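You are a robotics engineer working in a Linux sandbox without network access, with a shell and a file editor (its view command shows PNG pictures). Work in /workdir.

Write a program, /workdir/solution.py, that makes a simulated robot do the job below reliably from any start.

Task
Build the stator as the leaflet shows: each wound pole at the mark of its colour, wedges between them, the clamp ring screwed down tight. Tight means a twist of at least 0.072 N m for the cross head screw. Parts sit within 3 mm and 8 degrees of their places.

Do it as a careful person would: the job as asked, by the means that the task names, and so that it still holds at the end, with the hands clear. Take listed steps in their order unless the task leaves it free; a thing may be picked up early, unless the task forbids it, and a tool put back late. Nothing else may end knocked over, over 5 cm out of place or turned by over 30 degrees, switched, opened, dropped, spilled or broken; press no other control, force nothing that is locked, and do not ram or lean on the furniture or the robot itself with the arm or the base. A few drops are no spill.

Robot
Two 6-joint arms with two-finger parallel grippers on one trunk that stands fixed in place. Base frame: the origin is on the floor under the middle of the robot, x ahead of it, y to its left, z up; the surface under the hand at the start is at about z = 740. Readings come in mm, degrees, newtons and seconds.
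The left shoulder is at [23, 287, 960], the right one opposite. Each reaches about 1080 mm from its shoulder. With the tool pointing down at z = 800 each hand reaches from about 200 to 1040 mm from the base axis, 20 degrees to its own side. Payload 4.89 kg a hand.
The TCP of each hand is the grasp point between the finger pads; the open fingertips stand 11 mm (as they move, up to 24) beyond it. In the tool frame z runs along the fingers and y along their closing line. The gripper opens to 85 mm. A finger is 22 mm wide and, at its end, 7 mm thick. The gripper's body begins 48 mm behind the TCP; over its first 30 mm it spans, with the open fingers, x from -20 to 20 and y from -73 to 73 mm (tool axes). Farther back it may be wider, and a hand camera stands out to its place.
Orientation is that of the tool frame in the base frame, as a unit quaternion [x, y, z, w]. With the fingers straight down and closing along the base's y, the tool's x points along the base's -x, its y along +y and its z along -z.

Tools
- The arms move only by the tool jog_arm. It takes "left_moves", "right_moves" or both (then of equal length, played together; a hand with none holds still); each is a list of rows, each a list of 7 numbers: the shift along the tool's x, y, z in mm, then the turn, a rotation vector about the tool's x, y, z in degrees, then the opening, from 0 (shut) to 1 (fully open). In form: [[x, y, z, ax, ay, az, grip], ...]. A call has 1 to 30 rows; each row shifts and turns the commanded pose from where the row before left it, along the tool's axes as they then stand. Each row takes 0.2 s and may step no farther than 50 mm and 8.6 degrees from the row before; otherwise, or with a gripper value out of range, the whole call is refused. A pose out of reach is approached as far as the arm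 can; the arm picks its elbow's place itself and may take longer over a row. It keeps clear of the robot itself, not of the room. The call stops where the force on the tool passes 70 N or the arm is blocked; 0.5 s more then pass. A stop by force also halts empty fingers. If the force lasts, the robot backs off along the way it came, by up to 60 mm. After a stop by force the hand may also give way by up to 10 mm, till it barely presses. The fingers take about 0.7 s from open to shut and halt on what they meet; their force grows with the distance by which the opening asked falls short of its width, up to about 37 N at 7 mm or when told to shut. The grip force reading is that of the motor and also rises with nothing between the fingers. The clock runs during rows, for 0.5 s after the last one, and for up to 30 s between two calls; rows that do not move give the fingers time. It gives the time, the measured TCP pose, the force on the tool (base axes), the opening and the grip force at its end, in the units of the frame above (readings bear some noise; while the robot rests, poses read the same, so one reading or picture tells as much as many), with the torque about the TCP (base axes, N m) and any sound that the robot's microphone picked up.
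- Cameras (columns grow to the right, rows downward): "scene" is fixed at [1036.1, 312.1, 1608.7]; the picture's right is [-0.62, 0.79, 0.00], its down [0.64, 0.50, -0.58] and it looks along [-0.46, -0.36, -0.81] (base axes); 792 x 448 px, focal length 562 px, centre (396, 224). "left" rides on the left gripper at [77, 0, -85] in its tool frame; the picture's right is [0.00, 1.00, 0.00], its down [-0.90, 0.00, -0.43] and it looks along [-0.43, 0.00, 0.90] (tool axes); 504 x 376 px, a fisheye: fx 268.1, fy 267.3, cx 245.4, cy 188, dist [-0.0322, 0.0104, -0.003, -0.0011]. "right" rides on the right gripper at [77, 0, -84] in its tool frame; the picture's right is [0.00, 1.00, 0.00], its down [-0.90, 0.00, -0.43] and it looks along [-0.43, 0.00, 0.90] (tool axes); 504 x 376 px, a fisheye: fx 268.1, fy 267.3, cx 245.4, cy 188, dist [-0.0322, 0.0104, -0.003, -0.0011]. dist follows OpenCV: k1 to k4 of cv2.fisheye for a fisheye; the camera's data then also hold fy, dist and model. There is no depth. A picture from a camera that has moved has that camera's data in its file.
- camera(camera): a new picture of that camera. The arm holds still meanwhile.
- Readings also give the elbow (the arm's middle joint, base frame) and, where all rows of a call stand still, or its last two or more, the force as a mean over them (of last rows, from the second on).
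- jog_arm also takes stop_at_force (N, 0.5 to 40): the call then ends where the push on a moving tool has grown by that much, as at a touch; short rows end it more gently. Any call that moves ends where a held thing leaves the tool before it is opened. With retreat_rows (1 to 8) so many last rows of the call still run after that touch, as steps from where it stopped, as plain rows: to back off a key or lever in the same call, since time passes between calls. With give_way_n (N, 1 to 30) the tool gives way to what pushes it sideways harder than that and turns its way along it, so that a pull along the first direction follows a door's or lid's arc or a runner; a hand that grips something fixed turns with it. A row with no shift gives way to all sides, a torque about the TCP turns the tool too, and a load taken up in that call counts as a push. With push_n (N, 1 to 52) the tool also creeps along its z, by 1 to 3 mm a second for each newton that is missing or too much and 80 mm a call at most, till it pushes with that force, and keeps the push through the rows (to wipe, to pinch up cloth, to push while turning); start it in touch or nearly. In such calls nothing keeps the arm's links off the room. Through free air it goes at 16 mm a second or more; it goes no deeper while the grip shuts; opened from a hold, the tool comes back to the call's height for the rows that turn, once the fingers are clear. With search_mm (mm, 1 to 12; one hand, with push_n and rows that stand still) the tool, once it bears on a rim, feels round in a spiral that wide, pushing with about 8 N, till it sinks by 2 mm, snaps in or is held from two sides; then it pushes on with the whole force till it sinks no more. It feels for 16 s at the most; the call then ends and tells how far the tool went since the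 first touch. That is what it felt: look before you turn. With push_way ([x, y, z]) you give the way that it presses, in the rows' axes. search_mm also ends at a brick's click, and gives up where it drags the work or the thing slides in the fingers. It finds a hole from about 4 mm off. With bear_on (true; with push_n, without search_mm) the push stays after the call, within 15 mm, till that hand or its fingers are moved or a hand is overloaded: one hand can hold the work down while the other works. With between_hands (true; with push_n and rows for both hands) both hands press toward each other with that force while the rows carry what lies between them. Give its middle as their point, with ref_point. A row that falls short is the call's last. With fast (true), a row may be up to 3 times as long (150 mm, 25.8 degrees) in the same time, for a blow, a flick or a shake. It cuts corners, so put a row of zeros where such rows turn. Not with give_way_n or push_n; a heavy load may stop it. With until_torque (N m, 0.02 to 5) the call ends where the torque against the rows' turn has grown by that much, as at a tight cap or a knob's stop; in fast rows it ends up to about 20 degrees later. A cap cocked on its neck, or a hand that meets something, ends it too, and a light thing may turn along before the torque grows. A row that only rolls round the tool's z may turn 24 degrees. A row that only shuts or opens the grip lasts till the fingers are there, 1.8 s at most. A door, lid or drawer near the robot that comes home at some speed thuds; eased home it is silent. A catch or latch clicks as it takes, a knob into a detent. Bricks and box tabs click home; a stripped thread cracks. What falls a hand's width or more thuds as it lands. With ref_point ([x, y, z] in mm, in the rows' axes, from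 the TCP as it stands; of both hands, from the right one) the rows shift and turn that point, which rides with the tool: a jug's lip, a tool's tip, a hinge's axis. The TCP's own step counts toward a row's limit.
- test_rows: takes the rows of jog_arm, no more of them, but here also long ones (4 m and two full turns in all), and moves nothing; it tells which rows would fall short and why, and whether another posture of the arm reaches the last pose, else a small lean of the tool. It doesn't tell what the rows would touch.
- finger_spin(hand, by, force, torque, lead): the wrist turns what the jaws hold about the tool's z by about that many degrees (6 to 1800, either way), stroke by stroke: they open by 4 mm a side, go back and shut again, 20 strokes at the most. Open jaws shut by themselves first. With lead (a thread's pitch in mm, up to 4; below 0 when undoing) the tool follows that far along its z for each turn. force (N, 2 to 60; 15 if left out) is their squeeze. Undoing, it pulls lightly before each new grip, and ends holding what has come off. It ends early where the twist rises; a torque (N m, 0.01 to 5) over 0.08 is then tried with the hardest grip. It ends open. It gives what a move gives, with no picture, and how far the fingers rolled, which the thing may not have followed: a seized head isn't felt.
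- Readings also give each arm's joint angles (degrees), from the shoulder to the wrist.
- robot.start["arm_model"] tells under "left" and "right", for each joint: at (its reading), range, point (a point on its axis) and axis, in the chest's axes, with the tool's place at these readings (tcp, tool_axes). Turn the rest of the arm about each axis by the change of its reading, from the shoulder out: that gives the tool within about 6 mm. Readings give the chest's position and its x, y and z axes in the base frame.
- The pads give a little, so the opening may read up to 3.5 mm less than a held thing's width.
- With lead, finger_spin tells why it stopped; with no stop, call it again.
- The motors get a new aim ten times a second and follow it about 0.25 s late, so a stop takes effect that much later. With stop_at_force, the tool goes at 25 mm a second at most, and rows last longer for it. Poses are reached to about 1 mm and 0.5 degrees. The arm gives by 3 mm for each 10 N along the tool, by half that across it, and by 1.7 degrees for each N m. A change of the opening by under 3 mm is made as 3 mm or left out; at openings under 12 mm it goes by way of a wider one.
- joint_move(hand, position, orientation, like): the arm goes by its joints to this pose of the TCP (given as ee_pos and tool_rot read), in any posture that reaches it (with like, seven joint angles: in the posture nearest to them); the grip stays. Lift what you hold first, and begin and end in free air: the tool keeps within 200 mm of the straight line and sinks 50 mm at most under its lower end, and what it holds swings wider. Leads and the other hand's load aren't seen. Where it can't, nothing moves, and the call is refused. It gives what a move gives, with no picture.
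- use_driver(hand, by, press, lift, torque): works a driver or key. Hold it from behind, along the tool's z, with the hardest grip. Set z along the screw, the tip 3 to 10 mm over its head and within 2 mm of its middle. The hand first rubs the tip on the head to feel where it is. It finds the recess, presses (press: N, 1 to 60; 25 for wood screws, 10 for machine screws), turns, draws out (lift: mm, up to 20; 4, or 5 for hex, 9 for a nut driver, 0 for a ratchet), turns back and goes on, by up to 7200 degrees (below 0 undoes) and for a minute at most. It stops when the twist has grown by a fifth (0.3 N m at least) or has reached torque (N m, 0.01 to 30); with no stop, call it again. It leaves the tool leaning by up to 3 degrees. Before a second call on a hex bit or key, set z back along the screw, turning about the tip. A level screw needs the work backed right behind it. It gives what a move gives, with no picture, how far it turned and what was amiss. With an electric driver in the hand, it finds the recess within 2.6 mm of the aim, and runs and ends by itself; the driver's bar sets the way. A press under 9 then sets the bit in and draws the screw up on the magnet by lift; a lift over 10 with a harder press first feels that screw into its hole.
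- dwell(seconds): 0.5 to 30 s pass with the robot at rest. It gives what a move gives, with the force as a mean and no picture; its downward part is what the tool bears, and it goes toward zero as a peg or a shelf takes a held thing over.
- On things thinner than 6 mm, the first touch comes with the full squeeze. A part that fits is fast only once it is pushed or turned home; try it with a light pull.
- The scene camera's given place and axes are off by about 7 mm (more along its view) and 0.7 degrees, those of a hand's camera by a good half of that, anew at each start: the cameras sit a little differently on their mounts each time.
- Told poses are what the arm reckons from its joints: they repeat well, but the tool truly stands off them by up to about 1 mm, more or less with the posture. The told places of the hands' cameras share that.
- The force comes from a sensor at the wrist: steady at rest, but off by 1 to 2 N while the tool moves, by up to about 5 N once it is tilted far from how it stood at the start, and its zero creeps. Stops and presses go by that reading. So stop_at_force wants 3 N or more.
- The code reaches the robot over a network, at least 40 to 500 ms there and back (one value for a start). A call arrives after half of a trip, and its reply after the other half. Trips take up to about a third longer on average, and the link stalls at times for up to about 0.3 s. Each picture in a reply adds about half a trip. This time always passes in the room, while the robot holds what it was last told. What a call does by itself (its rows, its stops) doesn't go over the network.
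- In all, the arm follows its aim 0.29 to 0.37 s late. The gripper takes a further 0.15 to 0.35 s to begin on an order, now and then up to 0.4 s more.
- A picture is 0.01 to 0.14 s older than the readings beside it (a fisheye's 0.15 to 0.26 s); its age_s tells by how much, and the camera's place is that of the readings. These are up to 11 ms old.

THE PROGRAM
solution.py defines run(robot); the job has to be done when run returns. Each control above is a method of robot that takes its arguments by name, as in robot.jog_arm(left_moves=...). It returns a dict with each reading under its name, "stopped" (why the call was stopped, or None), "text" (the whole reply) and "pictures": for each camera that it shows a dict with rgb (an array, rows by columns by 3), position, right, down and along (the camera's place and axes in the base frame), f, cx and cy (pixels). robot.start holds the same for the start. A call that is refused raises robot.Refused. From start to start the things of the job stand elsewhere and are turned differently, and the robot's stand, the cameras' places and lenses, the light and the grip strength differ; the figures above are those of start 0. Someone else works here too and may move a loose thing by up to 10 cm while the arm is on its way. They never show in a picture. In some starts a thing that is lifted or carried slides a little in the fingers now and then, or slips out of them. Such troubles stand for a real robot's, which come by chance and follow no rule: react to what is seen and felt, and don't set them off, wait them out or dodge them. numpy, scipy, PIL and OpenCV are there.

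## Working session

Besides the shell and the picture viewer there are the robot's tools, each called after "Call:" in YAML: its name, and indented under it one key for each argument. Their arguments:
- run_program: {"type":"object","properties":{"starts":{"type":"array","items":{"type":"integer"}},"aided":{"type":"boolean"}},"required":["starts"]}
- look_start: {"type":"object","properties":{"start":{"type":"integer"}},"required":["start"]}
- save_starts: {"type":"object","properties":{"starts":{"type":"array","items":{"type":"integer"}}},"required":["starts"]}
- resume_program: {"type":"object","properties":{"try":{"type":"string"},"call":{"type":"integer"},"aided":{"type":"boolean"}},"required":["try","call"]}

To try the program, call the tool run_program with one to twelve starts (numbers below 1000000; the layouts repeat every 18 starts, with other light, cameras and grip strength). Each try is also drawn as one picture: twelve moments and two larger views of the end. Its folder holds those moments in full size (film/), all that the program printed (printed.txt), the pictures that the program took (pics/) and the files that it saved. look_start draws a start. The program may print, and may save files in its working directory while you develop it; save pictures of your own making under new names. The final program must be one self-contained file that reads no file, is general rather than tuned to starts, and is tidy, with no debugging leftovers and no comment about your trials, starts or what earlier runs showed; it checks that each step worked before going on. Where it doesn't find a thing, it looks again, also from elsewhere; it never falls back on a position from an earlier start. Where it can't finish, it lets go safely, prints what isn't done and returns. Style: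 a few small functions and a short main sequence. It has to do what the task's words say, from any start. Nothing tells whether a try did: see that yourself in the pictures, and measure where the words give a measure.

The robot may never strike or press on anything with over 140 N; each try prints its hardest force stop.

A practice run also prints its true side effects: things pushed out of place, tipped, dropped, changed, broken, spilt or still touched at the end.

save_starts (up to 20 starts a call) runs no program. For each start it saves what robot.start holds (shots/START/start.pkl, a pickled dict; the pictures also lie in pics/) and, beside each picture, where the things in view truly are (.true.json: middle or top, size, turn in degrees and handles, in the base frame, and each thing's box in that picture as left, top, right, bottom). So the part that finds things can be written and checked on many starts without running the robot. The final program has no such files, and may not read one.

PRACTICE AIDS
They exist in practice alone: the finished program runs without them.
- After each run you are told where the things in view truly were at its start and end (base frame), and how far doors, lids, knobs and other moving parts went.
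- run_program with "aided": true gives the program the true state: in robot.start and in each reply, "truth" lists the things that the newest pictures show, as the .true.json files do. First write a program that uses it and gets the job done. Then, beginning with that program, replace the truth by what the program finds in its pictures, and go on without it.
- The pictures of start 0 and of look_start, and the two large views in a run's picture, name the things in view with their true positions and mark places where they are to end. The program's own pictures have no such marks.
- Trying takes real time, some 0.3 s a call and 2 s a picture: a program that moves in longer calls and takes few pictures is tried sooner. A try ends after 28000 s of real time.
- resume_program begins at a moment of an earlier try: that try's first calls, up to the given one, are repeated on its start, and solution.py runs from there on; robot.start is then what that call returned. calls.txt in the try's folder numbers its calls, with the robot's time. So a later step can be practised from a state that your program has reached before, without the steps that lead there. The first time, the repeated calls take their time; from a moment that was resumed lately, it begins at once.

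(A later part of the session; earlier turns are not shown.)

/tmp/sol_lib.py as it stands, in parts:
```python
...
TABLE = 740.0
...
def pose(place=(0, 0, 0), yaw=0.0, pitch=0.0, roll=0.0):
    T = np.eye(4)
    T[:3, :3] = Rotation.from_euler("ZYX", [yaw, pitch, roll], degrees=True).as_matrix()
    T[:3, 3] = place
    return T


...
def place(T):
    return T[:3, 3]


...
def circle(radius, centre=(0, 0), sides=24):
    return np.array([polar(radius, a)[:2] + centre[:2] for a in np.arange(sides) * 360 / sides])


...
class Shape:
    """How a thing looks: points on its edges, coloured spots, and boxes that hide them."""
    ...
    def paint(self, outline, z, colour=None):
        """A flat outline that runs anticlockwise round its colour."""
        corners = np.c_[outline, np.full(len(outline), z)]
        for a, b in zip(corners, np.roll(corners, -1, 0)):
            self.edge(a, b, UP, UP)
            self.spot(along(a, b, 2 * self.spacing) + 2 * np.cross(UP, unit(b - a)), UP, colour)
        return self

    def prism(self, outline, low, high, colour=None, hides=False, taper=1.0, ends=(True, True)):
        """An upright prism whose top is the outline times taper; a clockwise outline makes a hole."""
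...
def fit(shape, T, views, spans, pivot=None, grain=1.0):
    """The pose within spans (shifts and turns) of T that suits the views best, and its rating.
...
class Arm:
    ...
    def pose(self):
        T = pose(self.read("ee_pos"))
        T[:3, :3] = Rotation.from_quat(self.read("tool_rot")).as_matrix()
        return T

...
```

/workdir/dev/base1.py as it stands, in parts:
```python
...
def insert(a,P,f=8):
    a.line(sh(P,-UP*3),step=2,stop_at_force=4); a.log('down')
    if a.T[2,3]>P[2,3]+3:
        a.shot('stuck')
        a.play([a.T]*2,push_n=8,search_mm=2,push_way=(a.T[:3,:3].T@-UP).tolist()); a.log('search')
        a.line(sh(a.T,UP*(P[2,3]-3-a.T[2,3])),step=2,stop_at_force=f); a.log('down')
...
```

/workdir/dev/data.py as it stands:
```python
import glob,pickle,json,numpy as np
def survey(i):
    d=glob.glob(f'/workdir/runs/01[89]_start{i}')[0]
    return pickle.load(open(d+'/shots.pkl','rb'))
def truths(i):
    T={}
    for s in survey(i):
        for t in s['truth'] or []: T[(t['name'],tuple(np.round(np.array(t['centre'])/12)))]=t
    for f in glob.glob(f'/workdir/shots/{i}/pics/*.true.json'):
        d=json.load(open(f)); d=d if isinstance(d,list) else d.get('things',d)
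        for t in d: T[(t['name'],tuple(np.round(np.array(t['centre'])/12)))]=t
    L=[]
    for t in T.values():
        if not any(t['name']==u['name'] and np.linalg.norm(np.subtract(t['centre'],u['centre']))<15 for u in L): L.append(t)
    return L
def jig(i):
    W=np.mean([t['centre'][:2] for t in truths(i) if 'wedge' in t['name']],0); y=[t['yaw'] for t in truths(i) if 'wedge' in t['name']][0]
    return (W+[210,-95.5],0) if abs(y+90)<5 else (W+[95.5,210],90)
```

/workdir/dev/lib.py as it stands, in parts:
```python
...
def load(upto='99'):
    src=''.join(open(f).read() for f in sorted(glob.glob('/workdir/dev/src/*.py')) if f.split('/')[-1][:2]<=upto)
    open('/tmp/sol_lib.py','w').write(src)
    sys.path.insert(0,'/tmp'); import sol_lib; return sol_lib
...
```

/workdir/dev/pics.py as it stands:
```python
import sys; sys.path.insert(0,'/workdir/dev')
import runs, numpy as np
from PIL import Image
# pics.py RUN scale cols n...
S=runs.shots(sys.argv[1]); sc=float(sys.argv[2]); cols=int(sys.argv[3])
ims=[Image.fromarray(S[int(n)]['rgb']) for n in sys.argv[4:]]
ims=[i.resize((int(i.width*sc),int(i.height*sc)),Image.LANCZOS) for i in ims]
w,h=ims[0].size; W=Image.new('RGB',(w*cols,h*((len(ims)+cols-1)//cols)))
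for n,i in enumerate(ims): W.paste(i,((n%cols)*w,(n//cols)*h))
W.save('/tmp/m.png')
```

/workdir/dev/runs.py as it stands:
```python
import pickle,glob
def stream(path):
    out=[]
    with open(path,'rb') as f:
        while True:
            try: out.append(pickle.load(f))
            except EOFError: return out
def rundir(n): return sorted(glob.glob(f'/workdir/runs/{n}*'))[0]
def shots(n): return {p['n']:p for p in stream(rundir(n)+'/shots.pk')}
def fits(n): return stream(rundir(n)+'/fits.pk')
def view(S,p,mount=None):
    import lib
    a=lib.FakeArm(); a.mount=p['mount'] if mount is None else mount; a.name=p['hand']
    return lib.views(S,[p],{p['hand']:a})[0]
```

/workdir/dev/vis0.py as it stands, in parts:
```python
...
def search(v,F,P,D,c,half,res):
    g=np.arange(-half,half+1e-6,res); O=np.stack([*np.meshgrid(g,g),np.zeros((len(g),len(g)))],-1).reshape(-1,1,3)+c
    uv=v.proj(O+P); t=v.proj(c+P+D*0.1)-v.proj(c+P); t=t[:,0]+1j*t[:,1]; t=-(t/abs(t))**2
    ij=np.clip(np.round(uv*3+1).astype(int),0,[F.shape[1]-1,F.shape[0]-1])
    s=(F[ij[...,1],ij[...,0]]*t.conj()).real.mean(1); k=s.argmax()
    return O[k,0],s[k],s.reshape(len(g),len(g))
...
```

```bash
cd /workdir; export OMP_NUM_THREADS=1; cat > /tmp/e5.py <<'E'
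import sys; sys.path.insert(0,'/workdir/dev')
import lib,runs,numpy as np,cv2
S=lib.load(); from sol_lib import *
C=[]
for run in ('028_start13','028_start14','028_start15','028_start2','028_start6','028_start9'):
    P=runs.shots(run)
    for f in [f for f in runs.fits(run) if f['name']=='driver' and 'locate' in f['who'] and f['s']>.3][:2]:
        C.append((run,runs.view(S,P[f['pics'][0]]),pose(np.r_[f['R'][:2,3],TABLE])))
def shape(R=17,H=60,B=26,h=5,c=9):
    s=Shape(4).prism(circle(R),h,H,ends=(None,True)).paint(circle(c,sides=16),H)
    s.paint(circle(B,sides=32),h); s.boxes=np.array([[(-R*.8,-R*.8,h+1),(R*.8,R*.8,H-1)]]); return s
def ev(**k):
    sh=shape(**k); r=[fit(sh,T,[v],(12,12,0,0,0,0)) for _,v,T in C]; return np.mean([s for _,s in r]),r
p=dict(R=17,H=60,B=26,h=5,c=9)
for it in range(2):
  for k,d in (('R',.4),('H',1.5),('B',.5),('h',1.5),('c',.4)):
    v=[p[k]+d*j for j in (-2,-1,0,1,2)]; s=[ev(**{**p,k:x})[0] for x in v]; p[k]=v[int(np.argmax(s))]; print(k,np.round(v,1),np.round(s,3))
for (run,v,T),(R,s) in zip(C,ev(**p)[1]): print(run,place(T).round(1),place(R).round(1),round(s,2))
E
python3 /tmp/e5.py; grep -n "driver\|stand" runs/028_start13/printed.txt | head -3; python3 - <<'E'
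import sys; sys.path.insert(0,'/workdir/dev')
import runs
P=runs.shots('028_start13')
for n in range(94,125):
    for t in P[n]['truth']:
        if 'driver' in t['name'] or 'stand' in t['name']: print(n,t); break
E
```

```text
R [16.2 16.6 17.  17.4 17.8] [0.341 0.383 0.414 0.418 0.391]
H [57.  58.5 60.  61.5 63. ] [0.348 0.373 0.418 0.443 0.413]
B [25.  25.5 26.  26.5 27. ] [0.38  0.416 0.443 0.445 0.421]
h [2.  3.5 5.  6.5 8. ] [0.402 0.429 0.445 0.439 0.41 ]
c [8.2 8.6 9.  9.4 9.8] [0.418 0.435 0.445 0.446 0.434]
R [16.6 17.  17.4 17.8 18.2] [0.427 0.451 0.446 0.411 0.361]
H [58.5 60.  61.5 63.  64.5] [0.37  0.432 0.451 0.419 0.382]
B [25.5 26.  26.5 27.  27.5] [0.422 0.45  0.451 0.424 0.384]
h [2.  3.5 5.  6.5 8. ] [0.406 0.435 0.451 0.444 0.415]
c [ 8.6  9.   9.4  9.8 10.2] [0.441 0.451 0.451 0.439 0.419]
028_start13 [ 948.4 -176.6  740. ] [ 947.2 -174.6  740. ] 0.45
028_start14 [1000.7 -227.   740. ] [ 998.7 -222.8  740. ] 0.46
028_start14 [ 994.  -221.5  740. ] [ 998.2 -222.9  740. ] 0.47
028_start15 [ 951.  -226.8  740. ] [ 948.9 -223.6  740. ] 0.46
028_start15 [ 945.4 -224.7  740. ] [ 949.5 -223.1  740. ] 0.46
028_start2 [929.5 195.9 740. ] [924.6 197.1 740. ] 0.48
028_start2 [925.6 190.2 740. ] [923.9 197.9 740. ] 0.46
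028_start6 [930.1 199.4 740. ] [925. 200. 740.] 0.4
028_start6 [926.9 198.7 740. ] [924.8 199.9 740. ] 0.42
028_start9 [928.6 196.5 740. ] [922.6 197.6 740. ] 0.46
028_start9 [920.8 197.6 740. ] [922.3 197.7 740. ] 0.44
3:Looking again: the driver is not where it was.
4:Looking again: the driver is not where it was.
5:Looking again: the driver is not where it was.
```

```bash
cd /workdir; awk -F'[][ ]+' '$2>=64 && $2<=160' runs/028_start13/log.txt | grep -v "sightings\|survey" | cut -c1-215 | sed 's/stopped in row \([0-9]*\).*/STOP \1/' | head -90
```

```text
[64 141s]   mv take/jog r 9 {'stop_at_force': 5} [691.6, 100.1, 810.7] F [-0.3, 0.2, 0.1] Mz 0.02 w 28.1  
[65 142s]   mv settle/jog r 1  [693.4, 99.4, 810.7] F [-0.6, -0.2, 0.1] Mz 0.01 w 28.1  
[66 143s]   mv settle/jog r 1  [692.1, 100.2, 810.6] F [-0.4, -0.2, 0.7] Mz 0.02 w 28.1  
[67 144s]   mv settle/jog r 1  [692.6, 99.3, 810.0] F [-0.3, -0.1, -0.1] Mz 0.0 w 28.1  
[68 145s]   mv fingers/jog r 1  [692.9, 99.5, 810.0] F [-0.2, 0.0, -0.2] Mz 0.03 w 12.1  
[69 146s]   mv take/jog r 3  [692.9, 99.3, 834.8] F [-0.2, -0.3, -1.5] Mz 0.0 w 12.1  
[70 148s]   mv travel/jog r 2  [692.7, 99.2, 889.9] F [-1.0, 0.1, -2.3] Mz 0.01 w 12.1  
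[71 151s]   mv travel/jog r 13  [619.2, -114.8, 890.2] F [-0.1, 0.3, -1.8] Mz 0.01 w 12.1  
[72 151s] FIT see_held/see_held red pole pic [15] 0.44->0.55 d [-1.6, 0.4, 0.0, -0.0, -0.0, -0.0] at [618.9, -115.9, 820.2] -180 | true red wound d[0.5, 1.1, -3.7] yaw -180.0 tilt 1 z [817.0, 875.0]
[72 151s] FIT see_held/see_held red pole pic [15] 0.52->0.59 d [0.0, 0.0, -2.7, -0.0, -0.0, -0.0] at [618.9, -114.3, 817.5] -180 | true red wound d[0.5, -0.6, -1.0] yaw -180.0 tilt 1 z [817.0, 875.0]
[72 151s] FIT see_held/see_held red pole pic [15] 0.52->0.59 d [-0.1, 0.0, -2.5, -0.0, -0.0, -0.0] at [618.9, -114.5, 817.7] -180 | true red wound d[0.5, -0.4, -1.2] yaw -180.0 tilt 1 z [817.0, 875.0]
[72 151s] FIT set_in/seeming_shift jig pic [15] 0.64->0.65 d [-0.1, 0.3, 0.0, 0.0, 0.0, 0.0] at [659.6, -114.3, 740.0] 0 | true insulatin d[0.4, -0.7, -11.0] yaw -155.0 tilt 0 z [748.0, 766.0]
[73 152s] SLID red pole set_in/jog tool [-0.1, -0.0, 2.7] base [0.1, 0.1, -2.7] tilt 1 -> 1 at [617.0, -113.0, 819.0] w 12.1
[73 152s]   mv set_in/jog r 2  [618.0, -113.2, 863.5] F [-0.6, -0.2, -1.2] Mz 0.01 w 12.1  
[74 154s]   mv settle/jog r 1  [619.0, -112.6, 863.9] F [-0.7, 0.3, -1.2] Mz 0.01 w 12.1  
[75 157s]   mv lower/jog r 24 {'stop_at_force': 4} [619.3, -114.1, 839.7] F [-0.6, -1.1, -2.5] Mz 0.03 w 12.1 STOP 14
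[76 159s]   mv set_in/jog r 6  [619.0, -113.3, 890.8] F [-0.5, -0.1, -2.2] Mz 0.01 w 12.1  
[77 159s] FIT see_held/see_held red pole pic [16] 0.58->0.59 d [0.3, 0.0, 0.0, -0.0, -0.0, 0.0] at [618.1, -114.6, 820.8] -180 | true red wound d[1.0, 0.5, -3.3] yaw -180.0 tilt 0 z [818.0, 875.0]
[77 159s] FIT see_held/see_held red pole pic [16] 0.58->0.60 d [-0.0, -0.0, 0.3, -0.0, -1.4, 0.0] at [618.1, -113.6, 821.1] -180 | true red wound d[1.0, 0.3, -3.6] yaw -180.0 tilt 0 z [818.0, 875.0]
[77 159s] FIT see_held/see_held red pole pic [16] 0.58->0.61 d [0.7, -0.0, -0.9, -0.0, -0.7, 0.0] at [618.1, -113.5, 819.9] -180 | true red wound d[1.1, -0.2, -2.4] yaw -180.0 tilt 0 z [818.0, 875.0]
[77 159s] FIT set_in/seeming_shift jig pic [16] 0.61->0.64 d [-0.1, 0.6, 0.0, 0.0, 0.0, 0.0] at [659.6, -114.0, 740.0] 0 | true insulatin d[0.4, -1.0, -11.0] yaw -155.0 tilt 0 z [748.0, 766.0]
[78 160s]   mv set_in/jog r 2  [619.5, -113.5, 863.7] F [-0.5, -0.5, -1.1] Mz 0.02 w 12.1  
[79 161s]   mv settle/jog r 1  [618.9, -112.7, 864.3] F [-0.3, 0.0, -2.0] Mz 0.02 w 12.1  
[80 164s]   mv lower/jog r 24 {'stop_at_force': 4} [619.0, -113.0, 853.2] F [0.0, -0.1, -1.7] Mz 0.02 w 12.1 STOP 8
[81 165s]   mv set_in/jog r 4  [618.5, -112.9, 889.9] F [-0.1, 0.5, -2.1] Mz 0.0 w 12.1  
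[82 165s] FIT see_held/see_held red pole pic [17] 0.57->0.57 d [0.1, -0.1, 0.0, 0.0, -0.0, 0.0] at [618.2, -113.9, 819.9] 180 | true red wound d[1.1, 0.9, -3.4] yaw 180.0 tilt 0 z [817.0, 874.0]
[82 165s] FIT see_held/see_held red pole pic [17] 0.57->0.60 d [0.0, 0.0, -0.6, -0.0, -1.2, 0.0] at [618.2, -112.9, 819.3] 180 | true red wound d[1.1, 0.5, -2.8] yaw 180.0 tilt 0 z [817.0, 874.0]
[82 165s] FIT see_held/see_held red pole pic [17] 0.57->0.61 d [1.6, 0.0, -3.0, -0.0, -0.1, 0.0] at [618.2, -112.2, 816.9] 180 | true red wound d[1.1, -0.7, -0.4] yaw 180.0 tilt 0 z [817.0, 874.0]
[82 165s] FIT set_in/seeming_shift jig pic [17] 0.63->0.65 d [-0.2, 0.4, 0.0, 0.0, 0.0, 0.0] at [659.5, -114.2, 740.0] 0 | true insulatin d[0.5, -0.8, -11.0] yaw -155.0 tilt 0 z [748.0, 766.0]
[83 167s]   mv set_in/jog r 2  [620.4, -113.4, 863.7] F [-0.3, 0.0, -1.6] Mz 0.03 w 12.1  
[84 169s]   mv lower/jog r 24 {'stop_at_force': 4} [620.4, -113.4, 853.2] F [-0.2, 0.3, -1.9] Mz 0.02 w 12.1 STOP 8
[85 170s]   mv set_in/jog r 4  [620.1, -113.4, 890.2] F [-0.9, -0.3, -2.1] Mz 0.01 w 12.1  
[86 170s] FIT see_held/see_held red pole pic [18] 0.56->0.56 d [-0.1, 0.1, 0.0, 0.0, 0.0, -0.0] at [619.8, -114.5, 820.2] -180 | true red wound d[0.6, 0.5, -3.7] yaw -180.0 tilt 0 z [817.0, 874.0]
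[86 170s] FIT see_held/see_held red pole pic [18] 0.56->0.59 d [0.0, 0.0, -0.8, 0.0, -1.0, 0.0] at [619.8, -113.5, 819.4] -180 | true red wound d[0.6, 0.1, -2.9] yaw -180.0 tilt 0 z [817.0, 874.0]
[86 170s] FIT see_held/see_held red pole pic [18] 0.56->0.60 d [1.8, 0.0, -3.3, 0.0, 0.3, 0.0] at [619.8, -112.8, 816.9] -180 | true red wound d[0.6, -1.3, -0.4] yaw -180.0 tilt 0 z [817.0, 874.0]
[86 170s] NOTE seen slid red pole [0.1, -1.6, -3.3, 0.3, -0.0, 0.0]
[86 170s] FIT set_in/seeming_shift jig pic [18] 0.59->0.65 d [-0.2, 0.7, 0.0, 0.0, 0.0, 0.0] at [659.5, -113.9, 740.0] 0 | true insulatin d[0.5, -1.1, -11.0] yaw -155.0 tilt 0 z [748.0, 766.0]
[87 172s]   mv set_in/jog r 1  [617.5, -115.1, 867.3] F [-0.8, 0.2, -2.2] Mz 0.02 w 12.1  
[88 174s]   mv lower/jog r 24 {'stop_at_force': 4} [618.0, -114.9, 851.0] F [1.0, 0.2, -2.2] Mz 0.01 w 12.1 STOP 10
[89 176s]   mv set_in/jog r 5  [617.6, -114.4, 893.3] F [-0.3, 0.7, -2.0] Mz 0.0 w 12.1  
[90 176s] FIT see_held/see_held red pole pic [19] 0.59->0.61 d [0.2, 0.2, -0.0, 0.0, 0.0, -0.0] at [617.1, -113.6, 820.0] -180 | true red wound d[1.3, -0.5, -0.5] yaw -180.0 tilt 0 z [821.0, 878.0]
[90 176s] FIT see_held/see_held red pole pic [19] 0.59->0.60 d [0.0, 0.0, 0.4, 0.0, 0.0, -0.0] at [617.1, -113.8, 820.5] -180 | true red wound d[1.3, -0.3, -1.0] yaw -180.0 tilt 0 z [821.0, 878.0]
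[90 176s] FIT see_held/see_held red pole pic [19] 0.59->0.60 d [0.1, -0.0, 0.4, -0.0, 0.1, -0.0] at [617.1, -113.9, 820.4] -180 | true red wound d[1.3, -0.3, -0.9] yaw -180.0 tilt 0 z [821.0, 878.0]
[90 176s] FIT set_in/seeming_shift jig pic [19] 0.62->0.66 d [-0.3, 0.6, 0.0, 0.0, 0.0, 0.0] at [659.4, -114.0, 740.0] 0 | true insulatin d[0.6, -1.0, -11.0] yaw -155.0 tilt 0 z [748.0, 766.0]
[91 178s]   mv set_in/jog r 2  [617.8, -114.0, 867.4] F [-0.3, -0.1, -2.1] Mz 0.03 w 12.1  
[92 180s]   mv lower/jog r 24 {'stop_at_force': 4} [618.5, -114.2, 851.9] F [0.0, -0.3, -2.3] Mz -0.01 w 12.1 STOP 10
[93 182s]   mv set_in/jog r 5  [617.7, -114.1, 893.2] F [-0.2, 0.3, -2.0] Mz 0.0 w 12.1  
[94 182s] FIT see_held/see_held red pole pic [20] 0.58->0.60 d [-0.3, -0.2, 0.0, -0.0, 0.0, -0.0] at [616.8, -113.4, 819.9] -180 | true red wound d[1.3, -0.6, -0.4] yaw -180.0 tilt 0 z [821.0, 878.0]
[94 182s] FIT see_held/see_held red pole pic [20] 0.60->0.61 d [0.0, 0.0, -0.3, -0.0, 0.1, -0.0] at [616.8, -113.2, 819.6] -180 | true red wound d[1.3, -0.9, -0.1] yaw -180.0 tilt 0 z [821.0, 878.0]
[94 182s] FIT see_held/see_held red pole pic [20] 0.60->0.62 d [-1.4, -0.0, 1.5, -0.0, -0.8, -0.0] at [616.8, -113.7, 821.4] -180 | true red wound d[1.3, 0.1, -2.0] yaw -180.0 tilt 0 z [821.0, 878.0]
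[94 182s] FIT set_in/seeming_shift jig pic [20] 0.63->0.65 d [-0.2, 0.4, 0.0, 0.0, 0.0, 0.0] at [659.5, -114.2, 740.0] 0 | true insulatin d[0.5, -0.8, -11.0] yaw -155.0 tilt 0 z [748.0, 766.0]
[95 184s]   mv set_in/jog r 2  [619.8, -116.8, 867.7] F [-0.1, 0.1, -1.8] Mz 0.02 w 12.1  
[96 186s]   mv lower/jog r 24 {'stop_at_force': 4} [620.2, -116.6, 852.7] F [0.0, 0.6, -0.1] Mz 0.01 w 12.1 STOP 10
[97 188s]   mv set_in/jog r 5  [619.9, -116.6, 893.3] F [-0.5, -0.4, -2.4] Mz 0.0 w 12.1  
[98 188s] FIT see_held/see_held red pole pic [21] 0.59->0.60 d [0.1, 0.2, -0.0, 0.0, -0.0, -0.0] at [619.4, -115.3, 820.0] -180 | true red wound d[1.0, -1.5, -0.5] yaw -180.0 tilt 0 z [820.0, 878.0]
[98 188s] FIT see_held/see_held red pole pic [21] 0.59->0.59 d [-0.0, -0.0, 0.2, -0.0, -0.1, -0.0] at [619.4, -115.3, 820.2] -180 | true red wound d[1.0, -1.4, -0.7] yaw -180.0 tilt 0 z [820.0, 878.0]
[98 188s] FIT see_held/see_held red pole pic [21] 0.59->0.59 d [-0.4, -0.0, 0.7, -0.0, -0.4, -0.0] at [619.4, -115.4, 820.8] -180 | true red wound d[1.0, -1.2, -1.2] yaw -180.0 tilt 0 z [820.0, 878.0]
[98 188s] FIT set_in/seeming_shift jig pic [21] 0.62->0.65 d [-0.3, 0.5, 0.0, 0.0, 0.0, 0.0] at [659.4, -114.1, 740.0] 0 | true insulatin d[0.6, -0.9, -11.0] yaw -155.0 tilt 0 z [748.0, 766.0]
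[99 189s]   mv set_in/jog r 2  [618.4, -116.3, 867.6] F [-0.3, 0.1, -1.8] Mz 0.01 w 12.1  
[100 192s]   mv lower/jog r 24 {'stop_at_force': 4} [618.7, -116.0, 853.3] F [1.1, 0.8, -2.2] Mz 0.04 w 12.1 STOP 10
[101 194s]   mv set_in/jog r 4  [618.3, -116.4, 893.2] F [-0.2, -0.2, -1.9] Mz -0.01 w 12.1  
[102 194s] FIT see_held/see_held red pole pic [22] 0.60->0.61 d [-0.1, 0.1, 0.0, -0.0, 0.0, 0.0] at [618.0, -116.0, 819.9] -180 | true red wound d[0.5, -1.1, -0.4] yaw -180.0 tilt 0 z [820.0, 878.0]
[102 194s] FIT see_held/see_held red pole pic [22] 0.61->0.61 d [0.0, 0.0, -0.2, 0.0, 0.1, 0.0] at [618.0, -116.0, 819.7] -180 | true red wound d[0.5, -1.2, -0.2] yaw -180.0 tilt 0 z [820.0, 878.0]
[102 194s] FIT see_held/see_held red pole pic [22] 0.61->0.61 d [-0.4, -0.0, 0.4, -0.0, -0.3, 0.0] at [618.0, -116.0, 820.3] -180 | true red wound d[0.5, -1.0, -0.8] yaw -180.0 tilt 0 z [820.0, 878.0]
[102 194s] FIT set_in/seeming_shift jig pic [22] 0.61->0.65 d [-0.3, 0.6, 0.0, 0.0, 0.0, 0.0] at [659.4, -114.0, 740.0] 0 | true insulatin d[0.6, -1.0, -11.0] yaw -155.0 tilt 0 z [748.0, 766.0]
[103 195s]   mv set_in/jog r 2  [619.8, -113.5, 866.8] F [-0.2, -0.3, -2.1] Mz 0.02 w 12.1  
[104 198s]   mv lower/jog r 24 {'stop_at_force': 4} [620.0, -113.1, 852.8] F [0.3, 0.4, 0.0] Mz 0.03 w 12.1 STOP 10
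[105 199s]   mv set_in/jog r 5  [619.2, -113.8, 893.2] F [-0.2, 0.4, -1.9] Mz 0.0 w 12.1  
[106 199s] FIT see_held/see_held red pole pic [23] 0.57->0.60 d [0.1, -0.3, 0.0, -0.0, 0.0, -0.0] at [618.5, -112.7, 819.9] -180 | true red wound d[0.8, -0.2, -0.4] yaw -180.0 tilt 0 z [821.0, 878.0]
[106 199s] FIT see_held/see_held red pole pic [23] 0.61->0.61 d [0.0, 0.0, 0.1, -0.0, -0.1, -0.0] at [618.5, -112.8, 820.1] -180 | true red wound d[0.8, -0.1, -0.6] yaw -180.0 tilt 0 z [821.0, 878.0]
[106 199s] FIT see_held/see_held red pole pic [23] 0.61->0.61 d [-1.2, 0.0, 2.0, -0.0, -0.9, -0.0] at [618.5, -113.2, 821.9] -180 | true red wound d[0.8, 0.8, -2.4] yaw -180.0 tilt 0 z [821.0, 878.0]
[106 199s] FIT set_in/seeming_shift jig pic [23] 0.64->0.66 d [-0.3, 0.3, 0.0, 0.0, 0.0, 0.0] at [659.4, -114.3, 740.0] 0 | true insulatin d[0.6, -0.7, -11.0] yaw -155.0 tilt 0 z [748.0, 766.0]
[107 201s]   mv set_in/jog r 2  [622.8, -114.9, 867.5] F [-0.5, 0.2, -2.0] Mz 0.01 w 12.1  
[108 202s]   mv settle/jog r 1  [621.9, -115.3, 867.4] F [0.0, -0.1, -1.2] Mz 0.01 w 12.1  
[109 204s]   mv lower/jog r 24 {'stop_at_force': 4} [621.9, -115.6, 853.1] F [-0.2, 0.2, -2.0] Mz 0.01 w 12.1 STOP 9
[110 206s]   mv set_in/jog r 5  [621.5, -115.5, 892.8] F [-0.2, 0.0, -2.2] Mz 0.0 w 12.1  
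[111 206s] FIT see_held/see_held red pole pic [24] 0.61->0.62 d [-0.1, 0.1, 0.0, 0.0, -0.0, -0.0] at [621.1, -115.1, 819.5] -180 | true red wound d[1.3, -1.1, -0.0] yaw -180.0 tilt 0 z [820.0, 877.0]
[111 206s] FIT see_held/see_held red pole pic [24] 0.61->0.61 d [0.0, 0.0, -0.1, 0.0, 0.4, -0.0] at [621.1, -115.3, 819.4] -180 | true red wound d[1.3, -1.0, 0.1] yaw -180.0 tilt 0 z [820.0, 877.0]
[111 206s] FIT see_held/see_held red pole pic [24] 0.61->0.61 d [-0.4, -0.0, 0.4, 0.0, 0.1, -0.0] at [621.1, -115.5, 820.0] -180 | true red wound d[1.3, -0.7, -0.5] yaw -180.0 tilt 0 z [820.0, 877.0]
[111 206s] FIT set_in/seeming_shift jig pic [24] 0.59->0.67 d [-0.3, 0.9, 0.0, 0.0, 0.0, 0.0] at [659.4, -113.6, 740.0] 0 | true insulatin d[0.6, -1.4, -11.0] yaw -155.0 tilt 0 z [748.0, 766.0]
[112 208s]   mv set_in/jog r 2  [615.8, -114.5, 867.7] F [-0.1, 0.3, -1.5] Mz 0.01 w 12.1  
[113 209s]   mv lower/jog r 24 {'stop_at_force': 4} [615.6, -114.6, 861.0] F [-0.3, -0.1, -1.7] Mz 0.0 w 12.1 STOP 6
[114 211s]   mv set_in/jog r 4  [615.5, -114.7, 893.2] F [-0.5, 0.4, -1.8] Mz 0.0 w 12.1  
[115 211s] FIT see_held/see_held red pole pic [25] 0.58->0.60 d [0.3, -0.1, 0.0, -0.0, -0.0, 0.0] at [615.3, -113.2, 819.9] -180 | true red wound d[0.1, -0.6, -0.4] yaw -180.0 tilt 0 z [821.0, 878.0]
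[115 211s] FIT see_held/see_held red pole pic [25] 0.60->0.61 d [0.0, 0.0, 0.3, -0.0, -0.3, -0.0] at [615.3, -113.2, 820.2] -180 | true red wound d[0.1, -0.5, -0.7] yaw -180.0 tilt 0 z [821.0, 878.0]
[115 211s] FIT see_held/see_held red pole pic [25] 0.60->0.62 d [-0.4, -0.0, 0.8, -0.0, -0.5, -0.0] at [615.3, -113.3, 820.7] -180 | true red wound d[0.1, -0.2, -1.2] yaw -180.0 tilt 0 z [821.0, 878.0]
[115 211s] FIT set_in/seeming_shift jig pic [25] 0.61->0.67 d [0.1, 0.7, 0.0, 0.0, 0.0, 0.0] at [659.8, -113.8, 740.0] 0 | true insulatin d[0.2, -1.2, -11.0] yaw -155.0 tilt 0 z [748.0, 766.0]
[116 212s]   mv set_in/jog r 2  [617.5, -112.6, 867.0] F [-0.3, 0.4, -1.6] Mz 0.02 w 12.1  
[117 214s]   mv lower/jog r 24 {'stop_at_force': 4} [618.3, -112.9, 858.5] F [0.1, 0.1, -1.4] Mz 0.02 w 12.1 STOP 7
[118 216s]   mv set_in/jog r 4  [617.9, -112.5, 892.6] F [0.3, 0.4, -1.9] Mz 0.0 w 12.1  
```

```bash
cd /workdir; awk -F'[][ ]+' '$2>=117 && $2<=200' runs/028_start13/log.txt | grep "lower\|FAIL\|SEAT\|PLAN\|SLID\|STATE" | cut -c1-170 | sed 's/stopped in row \([0-9]*\).*/STOP \1/'; python3 dev/pics.py 028_start13 2 2 15 25;  python3 - <<'E'
import sys; sys.path.insert(0,'/workdir/dev')
import runs
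M=runs.stream('/workdir/runs/028_start13/moves.pk')
for m in M:
    if m['call'] in (75,80,113): print(m['r']['text'][:900]); print([ (t['name'],t['centre'],t['foot_top_z'],t['tilt']) for t in m['r']['truth'] if 'red' in t['name']]); print()
E
```

```text
[117 214s]   mv lower/jog r 24 {'stop_at_force': 4} [618.3, -112.9, 858.5] F [0.1, 0.1, -1.4] Mz 0.02 w 12.1 STOP 7
[124 223s]   mv lower/jog r 24 {'stop_at_force': 4} [621.1, -117.0, 853.1] F [0.1, 0.0, -1.7] Mz 0.02 w 12.1 STOP 10
[128 228s]   mv lower/jog r 24 {'stop_at_force': 4} [617.6, -117.6, 860.7] F [-0.2, 0.1, -0.2] Mz 0.01 w 12.1 STOP 6
[132 234s]   mv lower/jog r 24 {'stop_at_force': 4} [620.8, -112.6, 853.1] F [0.1, -0.2, -1.4] Mz 0.02 w 12.1 STOP 9
[133 236s] FAILURE the red pole does not go in
[138 245s]   mv lower/jog r 12 {'stop_at_force': 4} [693.5, 99.7, 812.4] F [0.1, 0.0, -1.1] Mz 0.02 w 12.1 STOP 12
[158 280s] STATE red pole
[158 280s] PLAN red pole [703.0, 45.0, 740.0] ('right', 0, [619.0, -115.0, 750.0], [26.0, 683.0, 810.0, -0.0, -0.0, -21.0])
[158 280s] PLAN red pole [703.0, 45.0, 740.0] ('right', 0, [619.0, -115.0, 750.0], [26.0, 683.0, 810.0, -0.0, -0.0, -21.0])
[162 313s] PLAN red pole [700.0, 46.0, 740.0] ('right', 0, [619.0, -115.0, 750.0], [26.0, 680.0, 810.0, -0.0, -0.0, -21.0])
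[171 332s]   mv lower/jog r 24 {'stop_at_force': 4} [619.0, -113.5, 819.8] F [-0.3, 0.6, 0.1] Mz 0.03 w 12.1 STOP 24
[177 341s]   mv lower/jog r 14 {'stop_at_force': 4} [618.6, -115.1, 830.2] F [-0.3, 0.2, 0.2] Mz 0.03 w 0.0 STOP 14
[178 342s] SEAT red pole ([-0.6, -0.2, -1.5], 0, [750.0, 807.0])
[178 342s] STATE red pole
[178 342s] PLAN red pole [695.0, 101.0, 740.0] ('right', 0, [701.0, -114.0, 750.0], [30.0, 710.0, 810.0, -0.0, -0.0, -17.0])
[178 342s] PLAN red pole [695.0, 101.0, 740.0] ('right', 0, [701.0, -114.0, 750.0], [30.0, 710.0, 810.0, -0.0, -0.0, -17.0])
[182 348s] PLAN red pole [693.0, 100.0, 740.0] ('right', 0, [701.0, -114.0, 750.0], [30.0, 708.0, 810.0, -0.0, -0.0, -18.0])
[188 359s] SLID red pole travel/jog tool [-0.3, 0.0, 2.5] base [-0.0, 0.2, -2.5] tilt 1 -> 0 at [703.0, -114.0, 847.0] w 12.1
[192 364s]   mv lower/jog r 24 {'stop_at_force': 4} [700.5, -114.8, 858.4] F [-0.1, 0.3, -2.0] Mz 0.03 w 12.1 STOP 7
[196 372s]   mv lower/jog r 24 {'stop_at_force': 4} [701.0, -114.5, 822.9] F [0.2, 0.6, 0.3] Mz 0.03 w 12.1 STOP 24
time: 156.9
left_ee_pos: [348.8, 400.2, 1149.3]
left_tool_rot: [0.0, 1.0, -0.002, -0.001]
left_contact_force: [0.1, 0.3, 0.2]
left_torque: [-0.05, 0.0, 0.0]
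left_gripper_width: 0.0
left_grasp_force: 30.6
left_joint angles: [-23.8, -32.5, 0.0, 111.7, 79.1, 89.8, -23.8]
left_elbow: [-146.0, 321.8, 1318.9]
right_ee_pos: [619.3, -114.1, 839.7]
right_tool_rot: [0.71, -0.704, 0.001, 0.006]
right_contact_force: [-0.6, -1.1, -2.5]
right_torque: [-0.03, -0.02, 0.03]
right_gripper_width: 12.1
right_grasp_force: 37.3
right_joint angles: [16.7, 30.8, 0.0, 97.4, 127.7, 90.4, -73.8]
right_elbow: [266.9, -350.9, 1325.0]
right joints allow a turn about the tool's z of: [240.0, -100.0]
chest position: [0.1, -0.1, 960.1]
chest axes: [[1.0, 0.0, -0.0001], [0.0, 1.0, 0.0], [0.0001, 0.0, 1.0]]
stopped in row 14 (right hand): the force on the tool changed by as much as was asked; the commanded pose now lies o
[('red wound pole', [701.0, 44.0, 768.0], [740.0, 797.0], 0), ('red wound pole', [618.0, -114.0, 796.0], [767.0, 824.0], 0)]

time: 163.6
left_ee_pos: [348.8, 400.2, 1149.3]
left_tool_rot: [0.0, 1.0, -0.002, -0.001]
left_contact_force: [-0.4, 0.2, 0.3]
left_torque: [-0.04, -0.06, 0.0]
left_gripper_width: 0.0
left_grasp_force: 30.8
left_joint angles: [-23.8, -32.5, 0.0, 111.7, 79.1, 89.9, -23.8]
left_elbow: [-146.0, 321.8, 1318.9]
right_ee_pos: [619.0, -113.0, 853.2]
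right_tool_rot: [-0.706, 0.708, -0.002, -0.001]
right_contact_force: [0.0, -0.1, -1.7]
right_torque: [0.0, -0.03, 0.02]
right_gripper_width: 12.1
right_grasp_force: 37.9
right_joint angles: [16.7, 29.5, 0.0, 97.2, 126.8, 90.2, -73.2]
right_elbow: [258.9, -352.9, 1329.9]
right joints allow a turn about the tool's z of: [240.0, -100.0]
chest position: [0.1, -0.1, 960.1]
chest axes: [[1.0, 0.0, -0.0001], [0.0, 1.0, 0.0], [0.0001, 0.0, 1.0]]
stopped in row 8 (right hand): the force on the tool changed by as much as was asked; the commanded pose now lies
[('red wound pole', [701.0, 44.0, 768.0], [740.0, 797.0], 0), ('red wound pole', [618.0, -113.0, 809.0], [780.0, 838.0], 0)]

time: 209.3
left_ee_pos: [348.8, 400.2, 1149.3]
left_tool_rot: [0.0, 1.0, -0.002, -0.001]
left_contact_force: [0.5, 0.7, 0.1]
left_torque: [-0.11, 0.04, -0.01]
left_gripper_width: 0.0
left_grasp_force: 30.6
left_joint angles: [-23.8, -32.5, 0.0, 111.7, 79.1, 89.9, -23.8]
left_elbow: [-146.0, 321.8, 1318.9]
right_ee_pos: [615.6, -114.6, 861.0]
right_tool_rot: [0.71, -0.705, -0.001, -0.004]
right_contact_force: [-0.3, -0.1, -1.7]
right_torque: [0.01, -0.06, 0.0]
right_gripper_width: 12.1
right_grasp_force: 37.7
right_joint angles: [16.5, 28.4, 0.0, 97.8, 126.4, 89.7, -73.9]
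right_elbow: [252.1, -356.0, 1334.2]
right joints allow a turn about the tool's z of: [240.0, -100.0]
chest position: [0.1, -0.1, 960.1]
chest axes: [[1.0, 0.0, -0.0001], [0.0, 1.0, 0.0], [0.0001, 0.0, 1.0]]
stopped in row 6 (right hand): the force on the tool changed by as much as was asked; the commanded pose now lies
[('red wound pole', [701.0, 44.0, 768.0], [740.0, 797.0], 0), ('red wound pole', [615.0, -114.0, 817.0], [788.0, 845.0], 0)]
```

View /tmp/m.png

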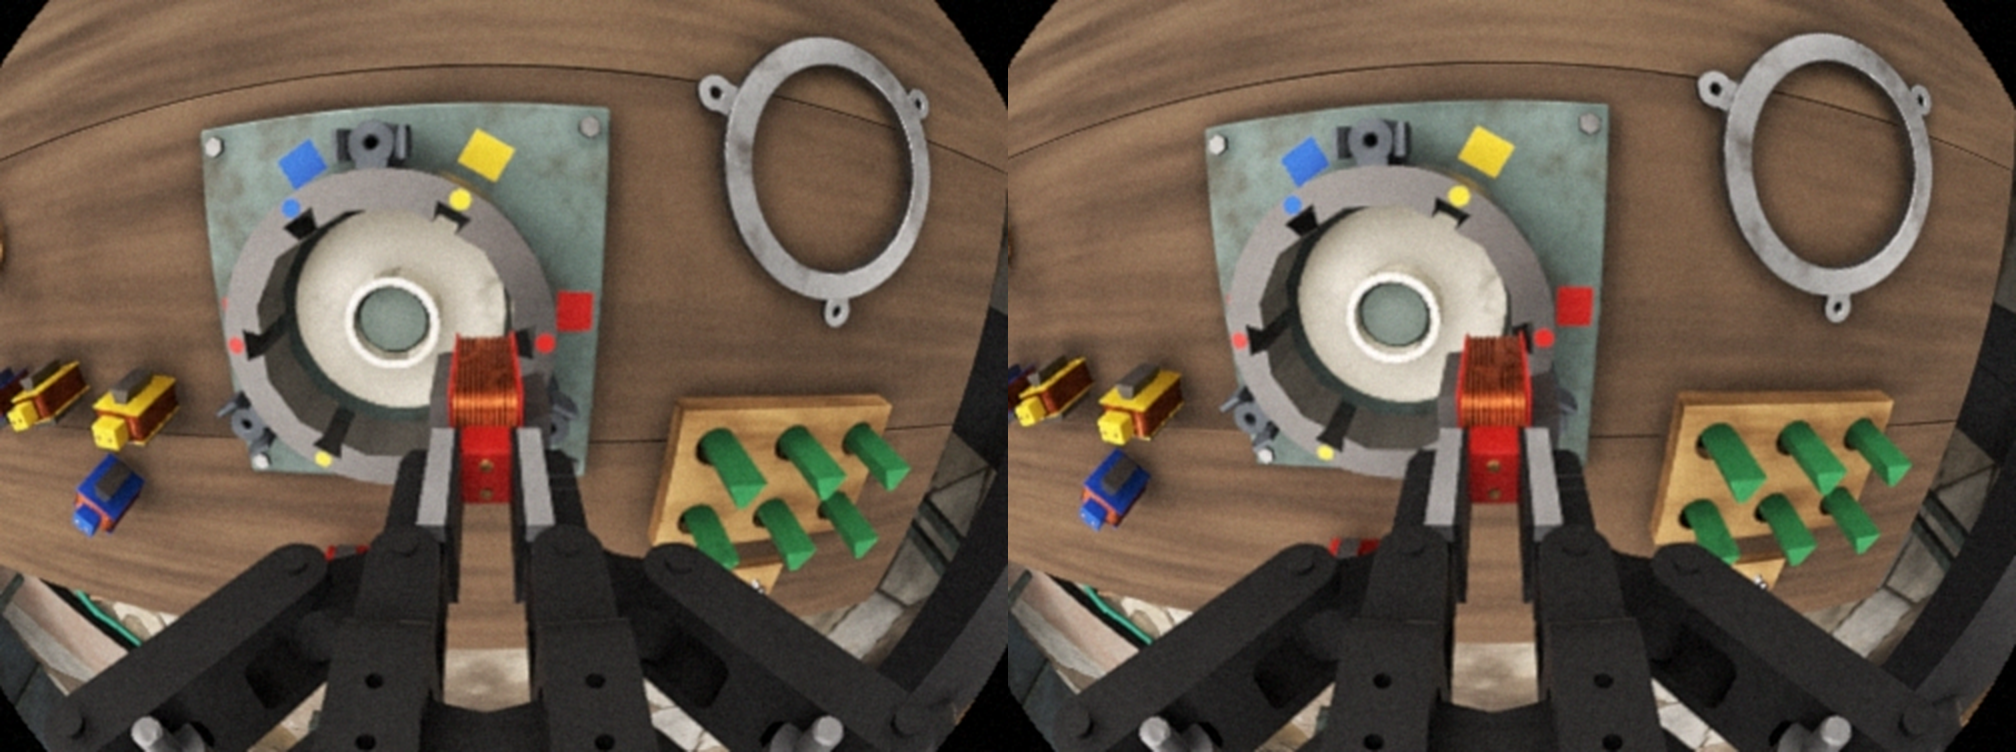

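```bash
cd /workdir; cat > /tmp/e6.py <<'E'
import sys,glob,re; sys.path.insert(0,'/workdir/dev')
import numpy as np,collections
res=collections.defaultdict(list)
for d in sorted(sum([glob.glob('/workdir/runs/'+p+'*') for p in sys.argv[1:]],[])):
    kind=None; seq=[]; goal=None
    for l in open(d+'/log.txt'):
        if 'STATE' in l: kind=l.split()[-1]; seq=[]
        m=re.search(r'PLAN .*\(\'(\w+)\', ([\d.]+), \[([\d., -]+)\]',l)
        if m: goal=np.array(eval(m.group(3))); cost=m.group(2)
        m=re.search(r'mv (lower/jog|set_in/lower) . \d+ \{.*?\} \[([\d., -]+)\]',l)
        if m and seq is not None and 'w 0.0' not in l: seq.append(np.array(eval(m.group(2))))
        if ('release' in l or 'FAILURE' in l) and seq and kind!='driver':
            if goal is not None and goal[2]>745: res[kind].append((d[-11:],cost,seq,'FAIL' in l))
            seq=[]
for k,v in res.items():
    print(k,len(v),sorted(collections.Counter(len(s[2]) for s in v).items()))
    for d,c,s,f in v:
        if len(s)>2: print('   ',d,'cost',c,'FAIL' if f else '',' '.join(f'({x[0]-s[0][0]:.1f},{x[1]-s[0][1]:.1f},{x[2]:.0f})' for x in s))
E
python3 /tmp/e6.py 026 027 028
```

```text
disc 19 [(1, 16), (2, 2), (4, 1)]
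    /027_start6 cost 0.0  (0.0,0.0,784) (0.0,0.2,784) (0.8,0.5,785) (-1.2,0.3,775)
pole 98 [(1, 73), (2, 8), (3, 2), (4, 3), (5, 2), (6, 5), (14, 2), (15, 1), (28, 2)]
    /026_start5 cost 0  (0.0,0.0,851) (0.6,0.5,846) (1.3,0.9,847) (-0.9,0.5,852) (0.0,1.2,820)
    /026_start5 cost 15  (0.0,0.0,853) (-0.3,-0.5,853) (1.0,-0.2,853) (-1.2,-0.5,823)
    /026_start5 cost 30  (0.0,0.0,854) (0.3,0.3,854) (1.7,-0.3,823)
    /026_start5 cost 0  (0.0,0.0,857) (1.2,-0.6,852) (2.1,-0.5,856) (-0.5,-0.6,821)
    027_start14 cost 30  (0.0,0.0,856) (-0.8,-0.5,855) (0.7,-0.9,858) (-1.5,-0.9,837)
    027_start15 cost 30  (0.0,0.0,857) (1.4,0.7,856) (2.1,1.1,856) (-0.7,0.0,858) (-0.3,2.1,859) (1.5,0.7,856) (0.8,0.1,856) (1.0,0.4,856) (3.5,1.1,855) (-2.2,-0.1,858) (-0.7,3.1,859) (2.4,-0.4,857) (-0.4,-0.4,857) (2.4,3.5,860) (334.9,67.3,812) (334.1,66.2,812) (336.5,66.7,812) (333.5,67.0,812) (333.8,68.2,812) (334.7,64.8,812) (333.6,65.2,812) (335.4,69.2,813) (338.5,67.5,813) (331.7,68.0,813) (332.8,68.8,813) (336.0,63.5,813) (334.0,64.8,813) (336.0,70.0,813)
    027_start15 cost 30  (0.0,0.0,857) (0.1,0.3,856) (0.9,0.4,856) (-1.5,0.5,857) (-1.1,1.7,857) (0.6,-2.3,856) (-0.8,-0.7,856) (0.8,1.3,856) (3.7,0.3,855) (-2.3,0.6,857) (-1.2,3.5,858) (1.2,-1.9,855) (-1.8,-1.5,856) (1.6,2.8,857) (346.8,69.2,811) (347.0,70.0,811) (348.3,69.4,811) (345.7,69.4,811) (346.1,70.7,811) (348.1,68.5,811) (346.3,68.2,811) (348.3,71.0,811) (350.5,69.5,811) (343.9,70.2,811) (345.3,72.2,811) (347.8,67.5,811) (345.3,66.6,811) (348.4,72.3,811)
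    /027_start6 cost 30  (0.0,0.0,845) (-0.6,0.8,853) (0.9,-0.5,824)
    /027_start6 cost 15  (0.0,0.0,855) (2.9,-4.7,838) (4.4,-4.3,861) (2.1,-4.6,848) (2.4,-3.1,855) (3.4,-4.8,825)
    /027_start9 cost 15  (0.0,0.0,863) (-1.3,0.1,861) (0.8,-1.2,865) (-1.9,0.3,861) (-1.2,1.3,861) (0.4,-1.2,865) (-1.0,-0.7,862) (0.2,1.6,865) (2.2,-0.9,867) (-2.7,0.1,862) (-1.4,2.4,862) (0.7,-3.1,866) (-2.6,-0.5,861) (-1.1,4.7,863) (-12.9,203.0,815)
    028_start13 cost 0 FAIL (0.0,0.0,840) (-0.3,1.1,853) (1.1,0.7,853) (-1.3,-0.8,851) (-0.8,-0.1,852) (0.9,-2.5,853) (-0.6,-1.9,853) (0.7,1.0,853) (2.6,-1.5,853) (-3.7,-0.5,861) (-1.0,1.2,858) (1.8,-2.9,853) (-1.7,-3.5,861) (1.5,1.5,853)
    /028_start2 cost 15  (0.0,0.0,842) (0.0,0.1,849) (1.6,-0.5,853) (-1.0,-0.8,852) (0.1,0.3,857) (0.2,-1.7,825)
    /028_start2 cost 30  (0.0,0.0,848) (-0.1,-0.3,848) (0.4,-0.4,859) (-1.1,-0.8,849) (-0.9,0.9,854) (0.4,-0.9,824)
    /028_start6 cost 45 FAIL (0.0,0.0,848) (0.5,-1.0,850) (1.0,0.1,855) (-1.6,1.3,850) (-1.3,2.1,850) (0.6,-0.8,850) (-0.6,0.6,838) (0.6,0.2,854) (2.8,0.8,858) (-2.9,0.7,850) (-1.5,2.5,850) (0.8,-0.9,850) (-0.9,-1.7,850) (2.3,2.7,858)
    /028_start9 cost 15  (0.0,0.0,852) (0.3,-0.3,852) (2.4,0.3,850) (-0.3,-0.2,857) (1.3,1.1,857) (1.8,-1.3,834)
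    /028_start9 cost 0  (0.0,0.0,840) (-0.3,0.6,846) (0.7,0.0,849) (-1.6,-0.8,858) (-1.0,0.6,830)
    /028_start9 cost 30  (0.0,0.0,853) (0.7,-0.5,849) (1.3,-0.6,858) (-0.8,0.5,853) (-1.3,1.3,853) (1.0,-0.7,822)
wedge 90 [(1, 84), (2, 3), (4, 2), (7, 1)]
    027_start13 cost 0.0  (0.0,0.0,850) (0.6,0.3,852) (0.5,0.2,852) (-1.7,0.5,840)
    027_start14 cost 0.0  (0.0,0.0,852) (0.1,0.1,857) (1.0,0.1,858) (-0.8,-0.2,839)
    028_start14 cost 0.0  (0.0,0.0,849) (0.3,0.4,858) (2.9,0.6,863) (-0.8,1.0,853) (-0.6,1.4,856) (0.8,-0.8,856) (0.2,-0.5,844)
ring 15 [(1, 15)]
screw 46 [(1, 41), (2, 1), (4, 2), (9, 1), (27, 1)]
    /026_start5 cost 0.0  (0.0,0.0,831) (1.4,-0.3,832) (2.9,-0.9,832) (0.6,-0.8,823)
    /027_start9 cost 15.0  (0.0,0.0,834) (0.5,1.5,834) (2.6,0.7,834) (-1.2,1.0,834) (-0.3,2.4,834) (1.3,-0.3,834) (0.2,-0.5,834) (2.1,1.8,834) (3.5,1.2,834) (-2.2,-0.1,827) (-1.1,4.3,834) (2.8,-1.8,834) (-0.9,-1.7,833) (2.7,3.9,834) (-265.6,-225.0,790) (-265.5,-225.7,790) (-263.8,-225.1,790) (-267.2,-225.1,790) (-267.2,-224.1,790) (-265.3,-226.5,790) (-265.6,-226.6,790) (-264.8,-223.4,790) (-262.8,-225.7,790) (-269.4,-225.2,790) (-267.2,-222.9,790) (-263.6,-228.3,790) (-267.5,-227.9,784)
    /027_start9 cost 15.0  (0.0,0.0,834) (-1.9,-2.6,834) (-1.0,-2.5,833) (-3.8,-2.6,827) (-3.2,-0.8,834) (4.1,0.6,833) (5.0,-0.3,833) (3.0,1.3,834) (5.6,1.1,820)
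    /028_start6 cost 0.0  (0.0,0.0,833) (-0.5,0.1,832) (1.4,-0.4,833) (-2.0,0.5,824)
```

```bash
cd /workdir; grep "STATE\|PLAN" runs/028_start2/log.txt | awk '/STATE/{s=$0;next} s{print s, "|", $0; s=""}' | cut -c1-190 | head -8; grep -n "" runs/028_start2/calls.txt | sed -n '36,40p' | cut -c1-200; ls /tmp/*.py | tr '\n' ' '
```

```text
[36 71s] STATE disc | [36 71s] PLAN disc [996.0, 74.0, 740.0] ('left', 30.0, [671.0, -142.0, 740.0], [-14.0, 781.0, 770.0, -29.0, 7.0, 13.0])
[55 141s] STATE disc | [55 141s] PLAN disc [671.0, -142.0, 740.0] ('right', 0.0, [864.0, -90.0, 748.0], [13.0, 558.0, 768.0, -0.0, 0.0, 17.0])
[79 189s] STATE red pole | [79 189s] PLAN red pole [732.0, -20.0, 740.0] ('right', 0, [864.0, -132.0, 750.0], [21.0, 670.0, 810.0, -0.0, 0.0, 64.0])
[101 229s] STATE red pole | [101 229s] PLAN red pole [835.0, 118.0, 740.0] ('left', 15, [864.0, -49.0, 750.0], [-8.0, 723.0, 813.0, 3.0, -15.0, -104.0])
[149 315s] STATE yellow pole | [149 315s] PLAN yellow pole [781.0, 96.0, 740.0] ('right', 0, [900.0, -111.0, 750.0], [27.0, 777.0, 810.0, -0.0, 0.0, 64.0])
[173 364s] STATE yellow pole | [173 364s] PLAN yellow pole [681.0, 75.0, 740.0] ('right', 0, [829.0, -70.0, 750.0], [29.0, 682.0, 810.0, 0.0, 0.0, 97.0])
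[195 405s] STATE blue pole | [195 405s] PLAN blue pole [814.0, 242.0, 740.0] ('left', 30, [900.0, -70.0, 750.0], [6.0, 616.0, 813.0, -3.0, -30.0, -83.0])
[245 492s] STATE blue pole | [245 492s] PLAN blue pole [704.0, 145.0, 740.0] ('right', 0, [829.0, -111.0, 750.0], [32.0, 746.0, 810.0, -0.0, 0.0, 56.0])
36:36 71.7 s camera
37:37 103.0 s jog_arm
38:38 107.7 s jog_arm
39:39 110.0 s jog_arm
40:40 115.0 s jog_arm
/tmp/a1.py /tmp/a10.py /tmp/a11.py /tmp/a12.py /tmp/a13.py /tmp/a14.py /tmp/a15.py /tmp/a2.py /tmp/a3.py /tmp/a4.py /tmp/a5.py /tmp/a6.py /tmp/a7.py /tmp/a8.py /tmp/a9.py /tmp/b1.py /tmp/b10.py /tmp/b11.py /tmp/b12.py /tmp/b2.py /tmp/b3.py /tmp/b4.py /tmp/b5.py /tmp/b6.py /tmp/b7.py /tmp/b8.py /tmp/b9.py /tmp/c1.py /tmp/c2.py /tmp/c3.py /tmp/c4.py /tmp/c5.py /tmp/c6.py /tmp/col.py /tmp/d1.py /tmp/d2.py /tmp/e.py /tmp/e0.py /tmp/e1.py /tmp/e2.py /tmp/e3.py /tmp/e4.py /tmp/e5.py /tmp/e6.py /tmp/exp1.py /tmp/m.py /tmp/o.py /tmp/skip.py /tmp/sol_lib.py /tmp/t.py /tmp/t1.py /tmp/t2.py /tmp/t3.py /tmp/t4.py /tmp/t5.py /tmp/t5m.py /tmp/t6.py /tmp/t7.py 
```

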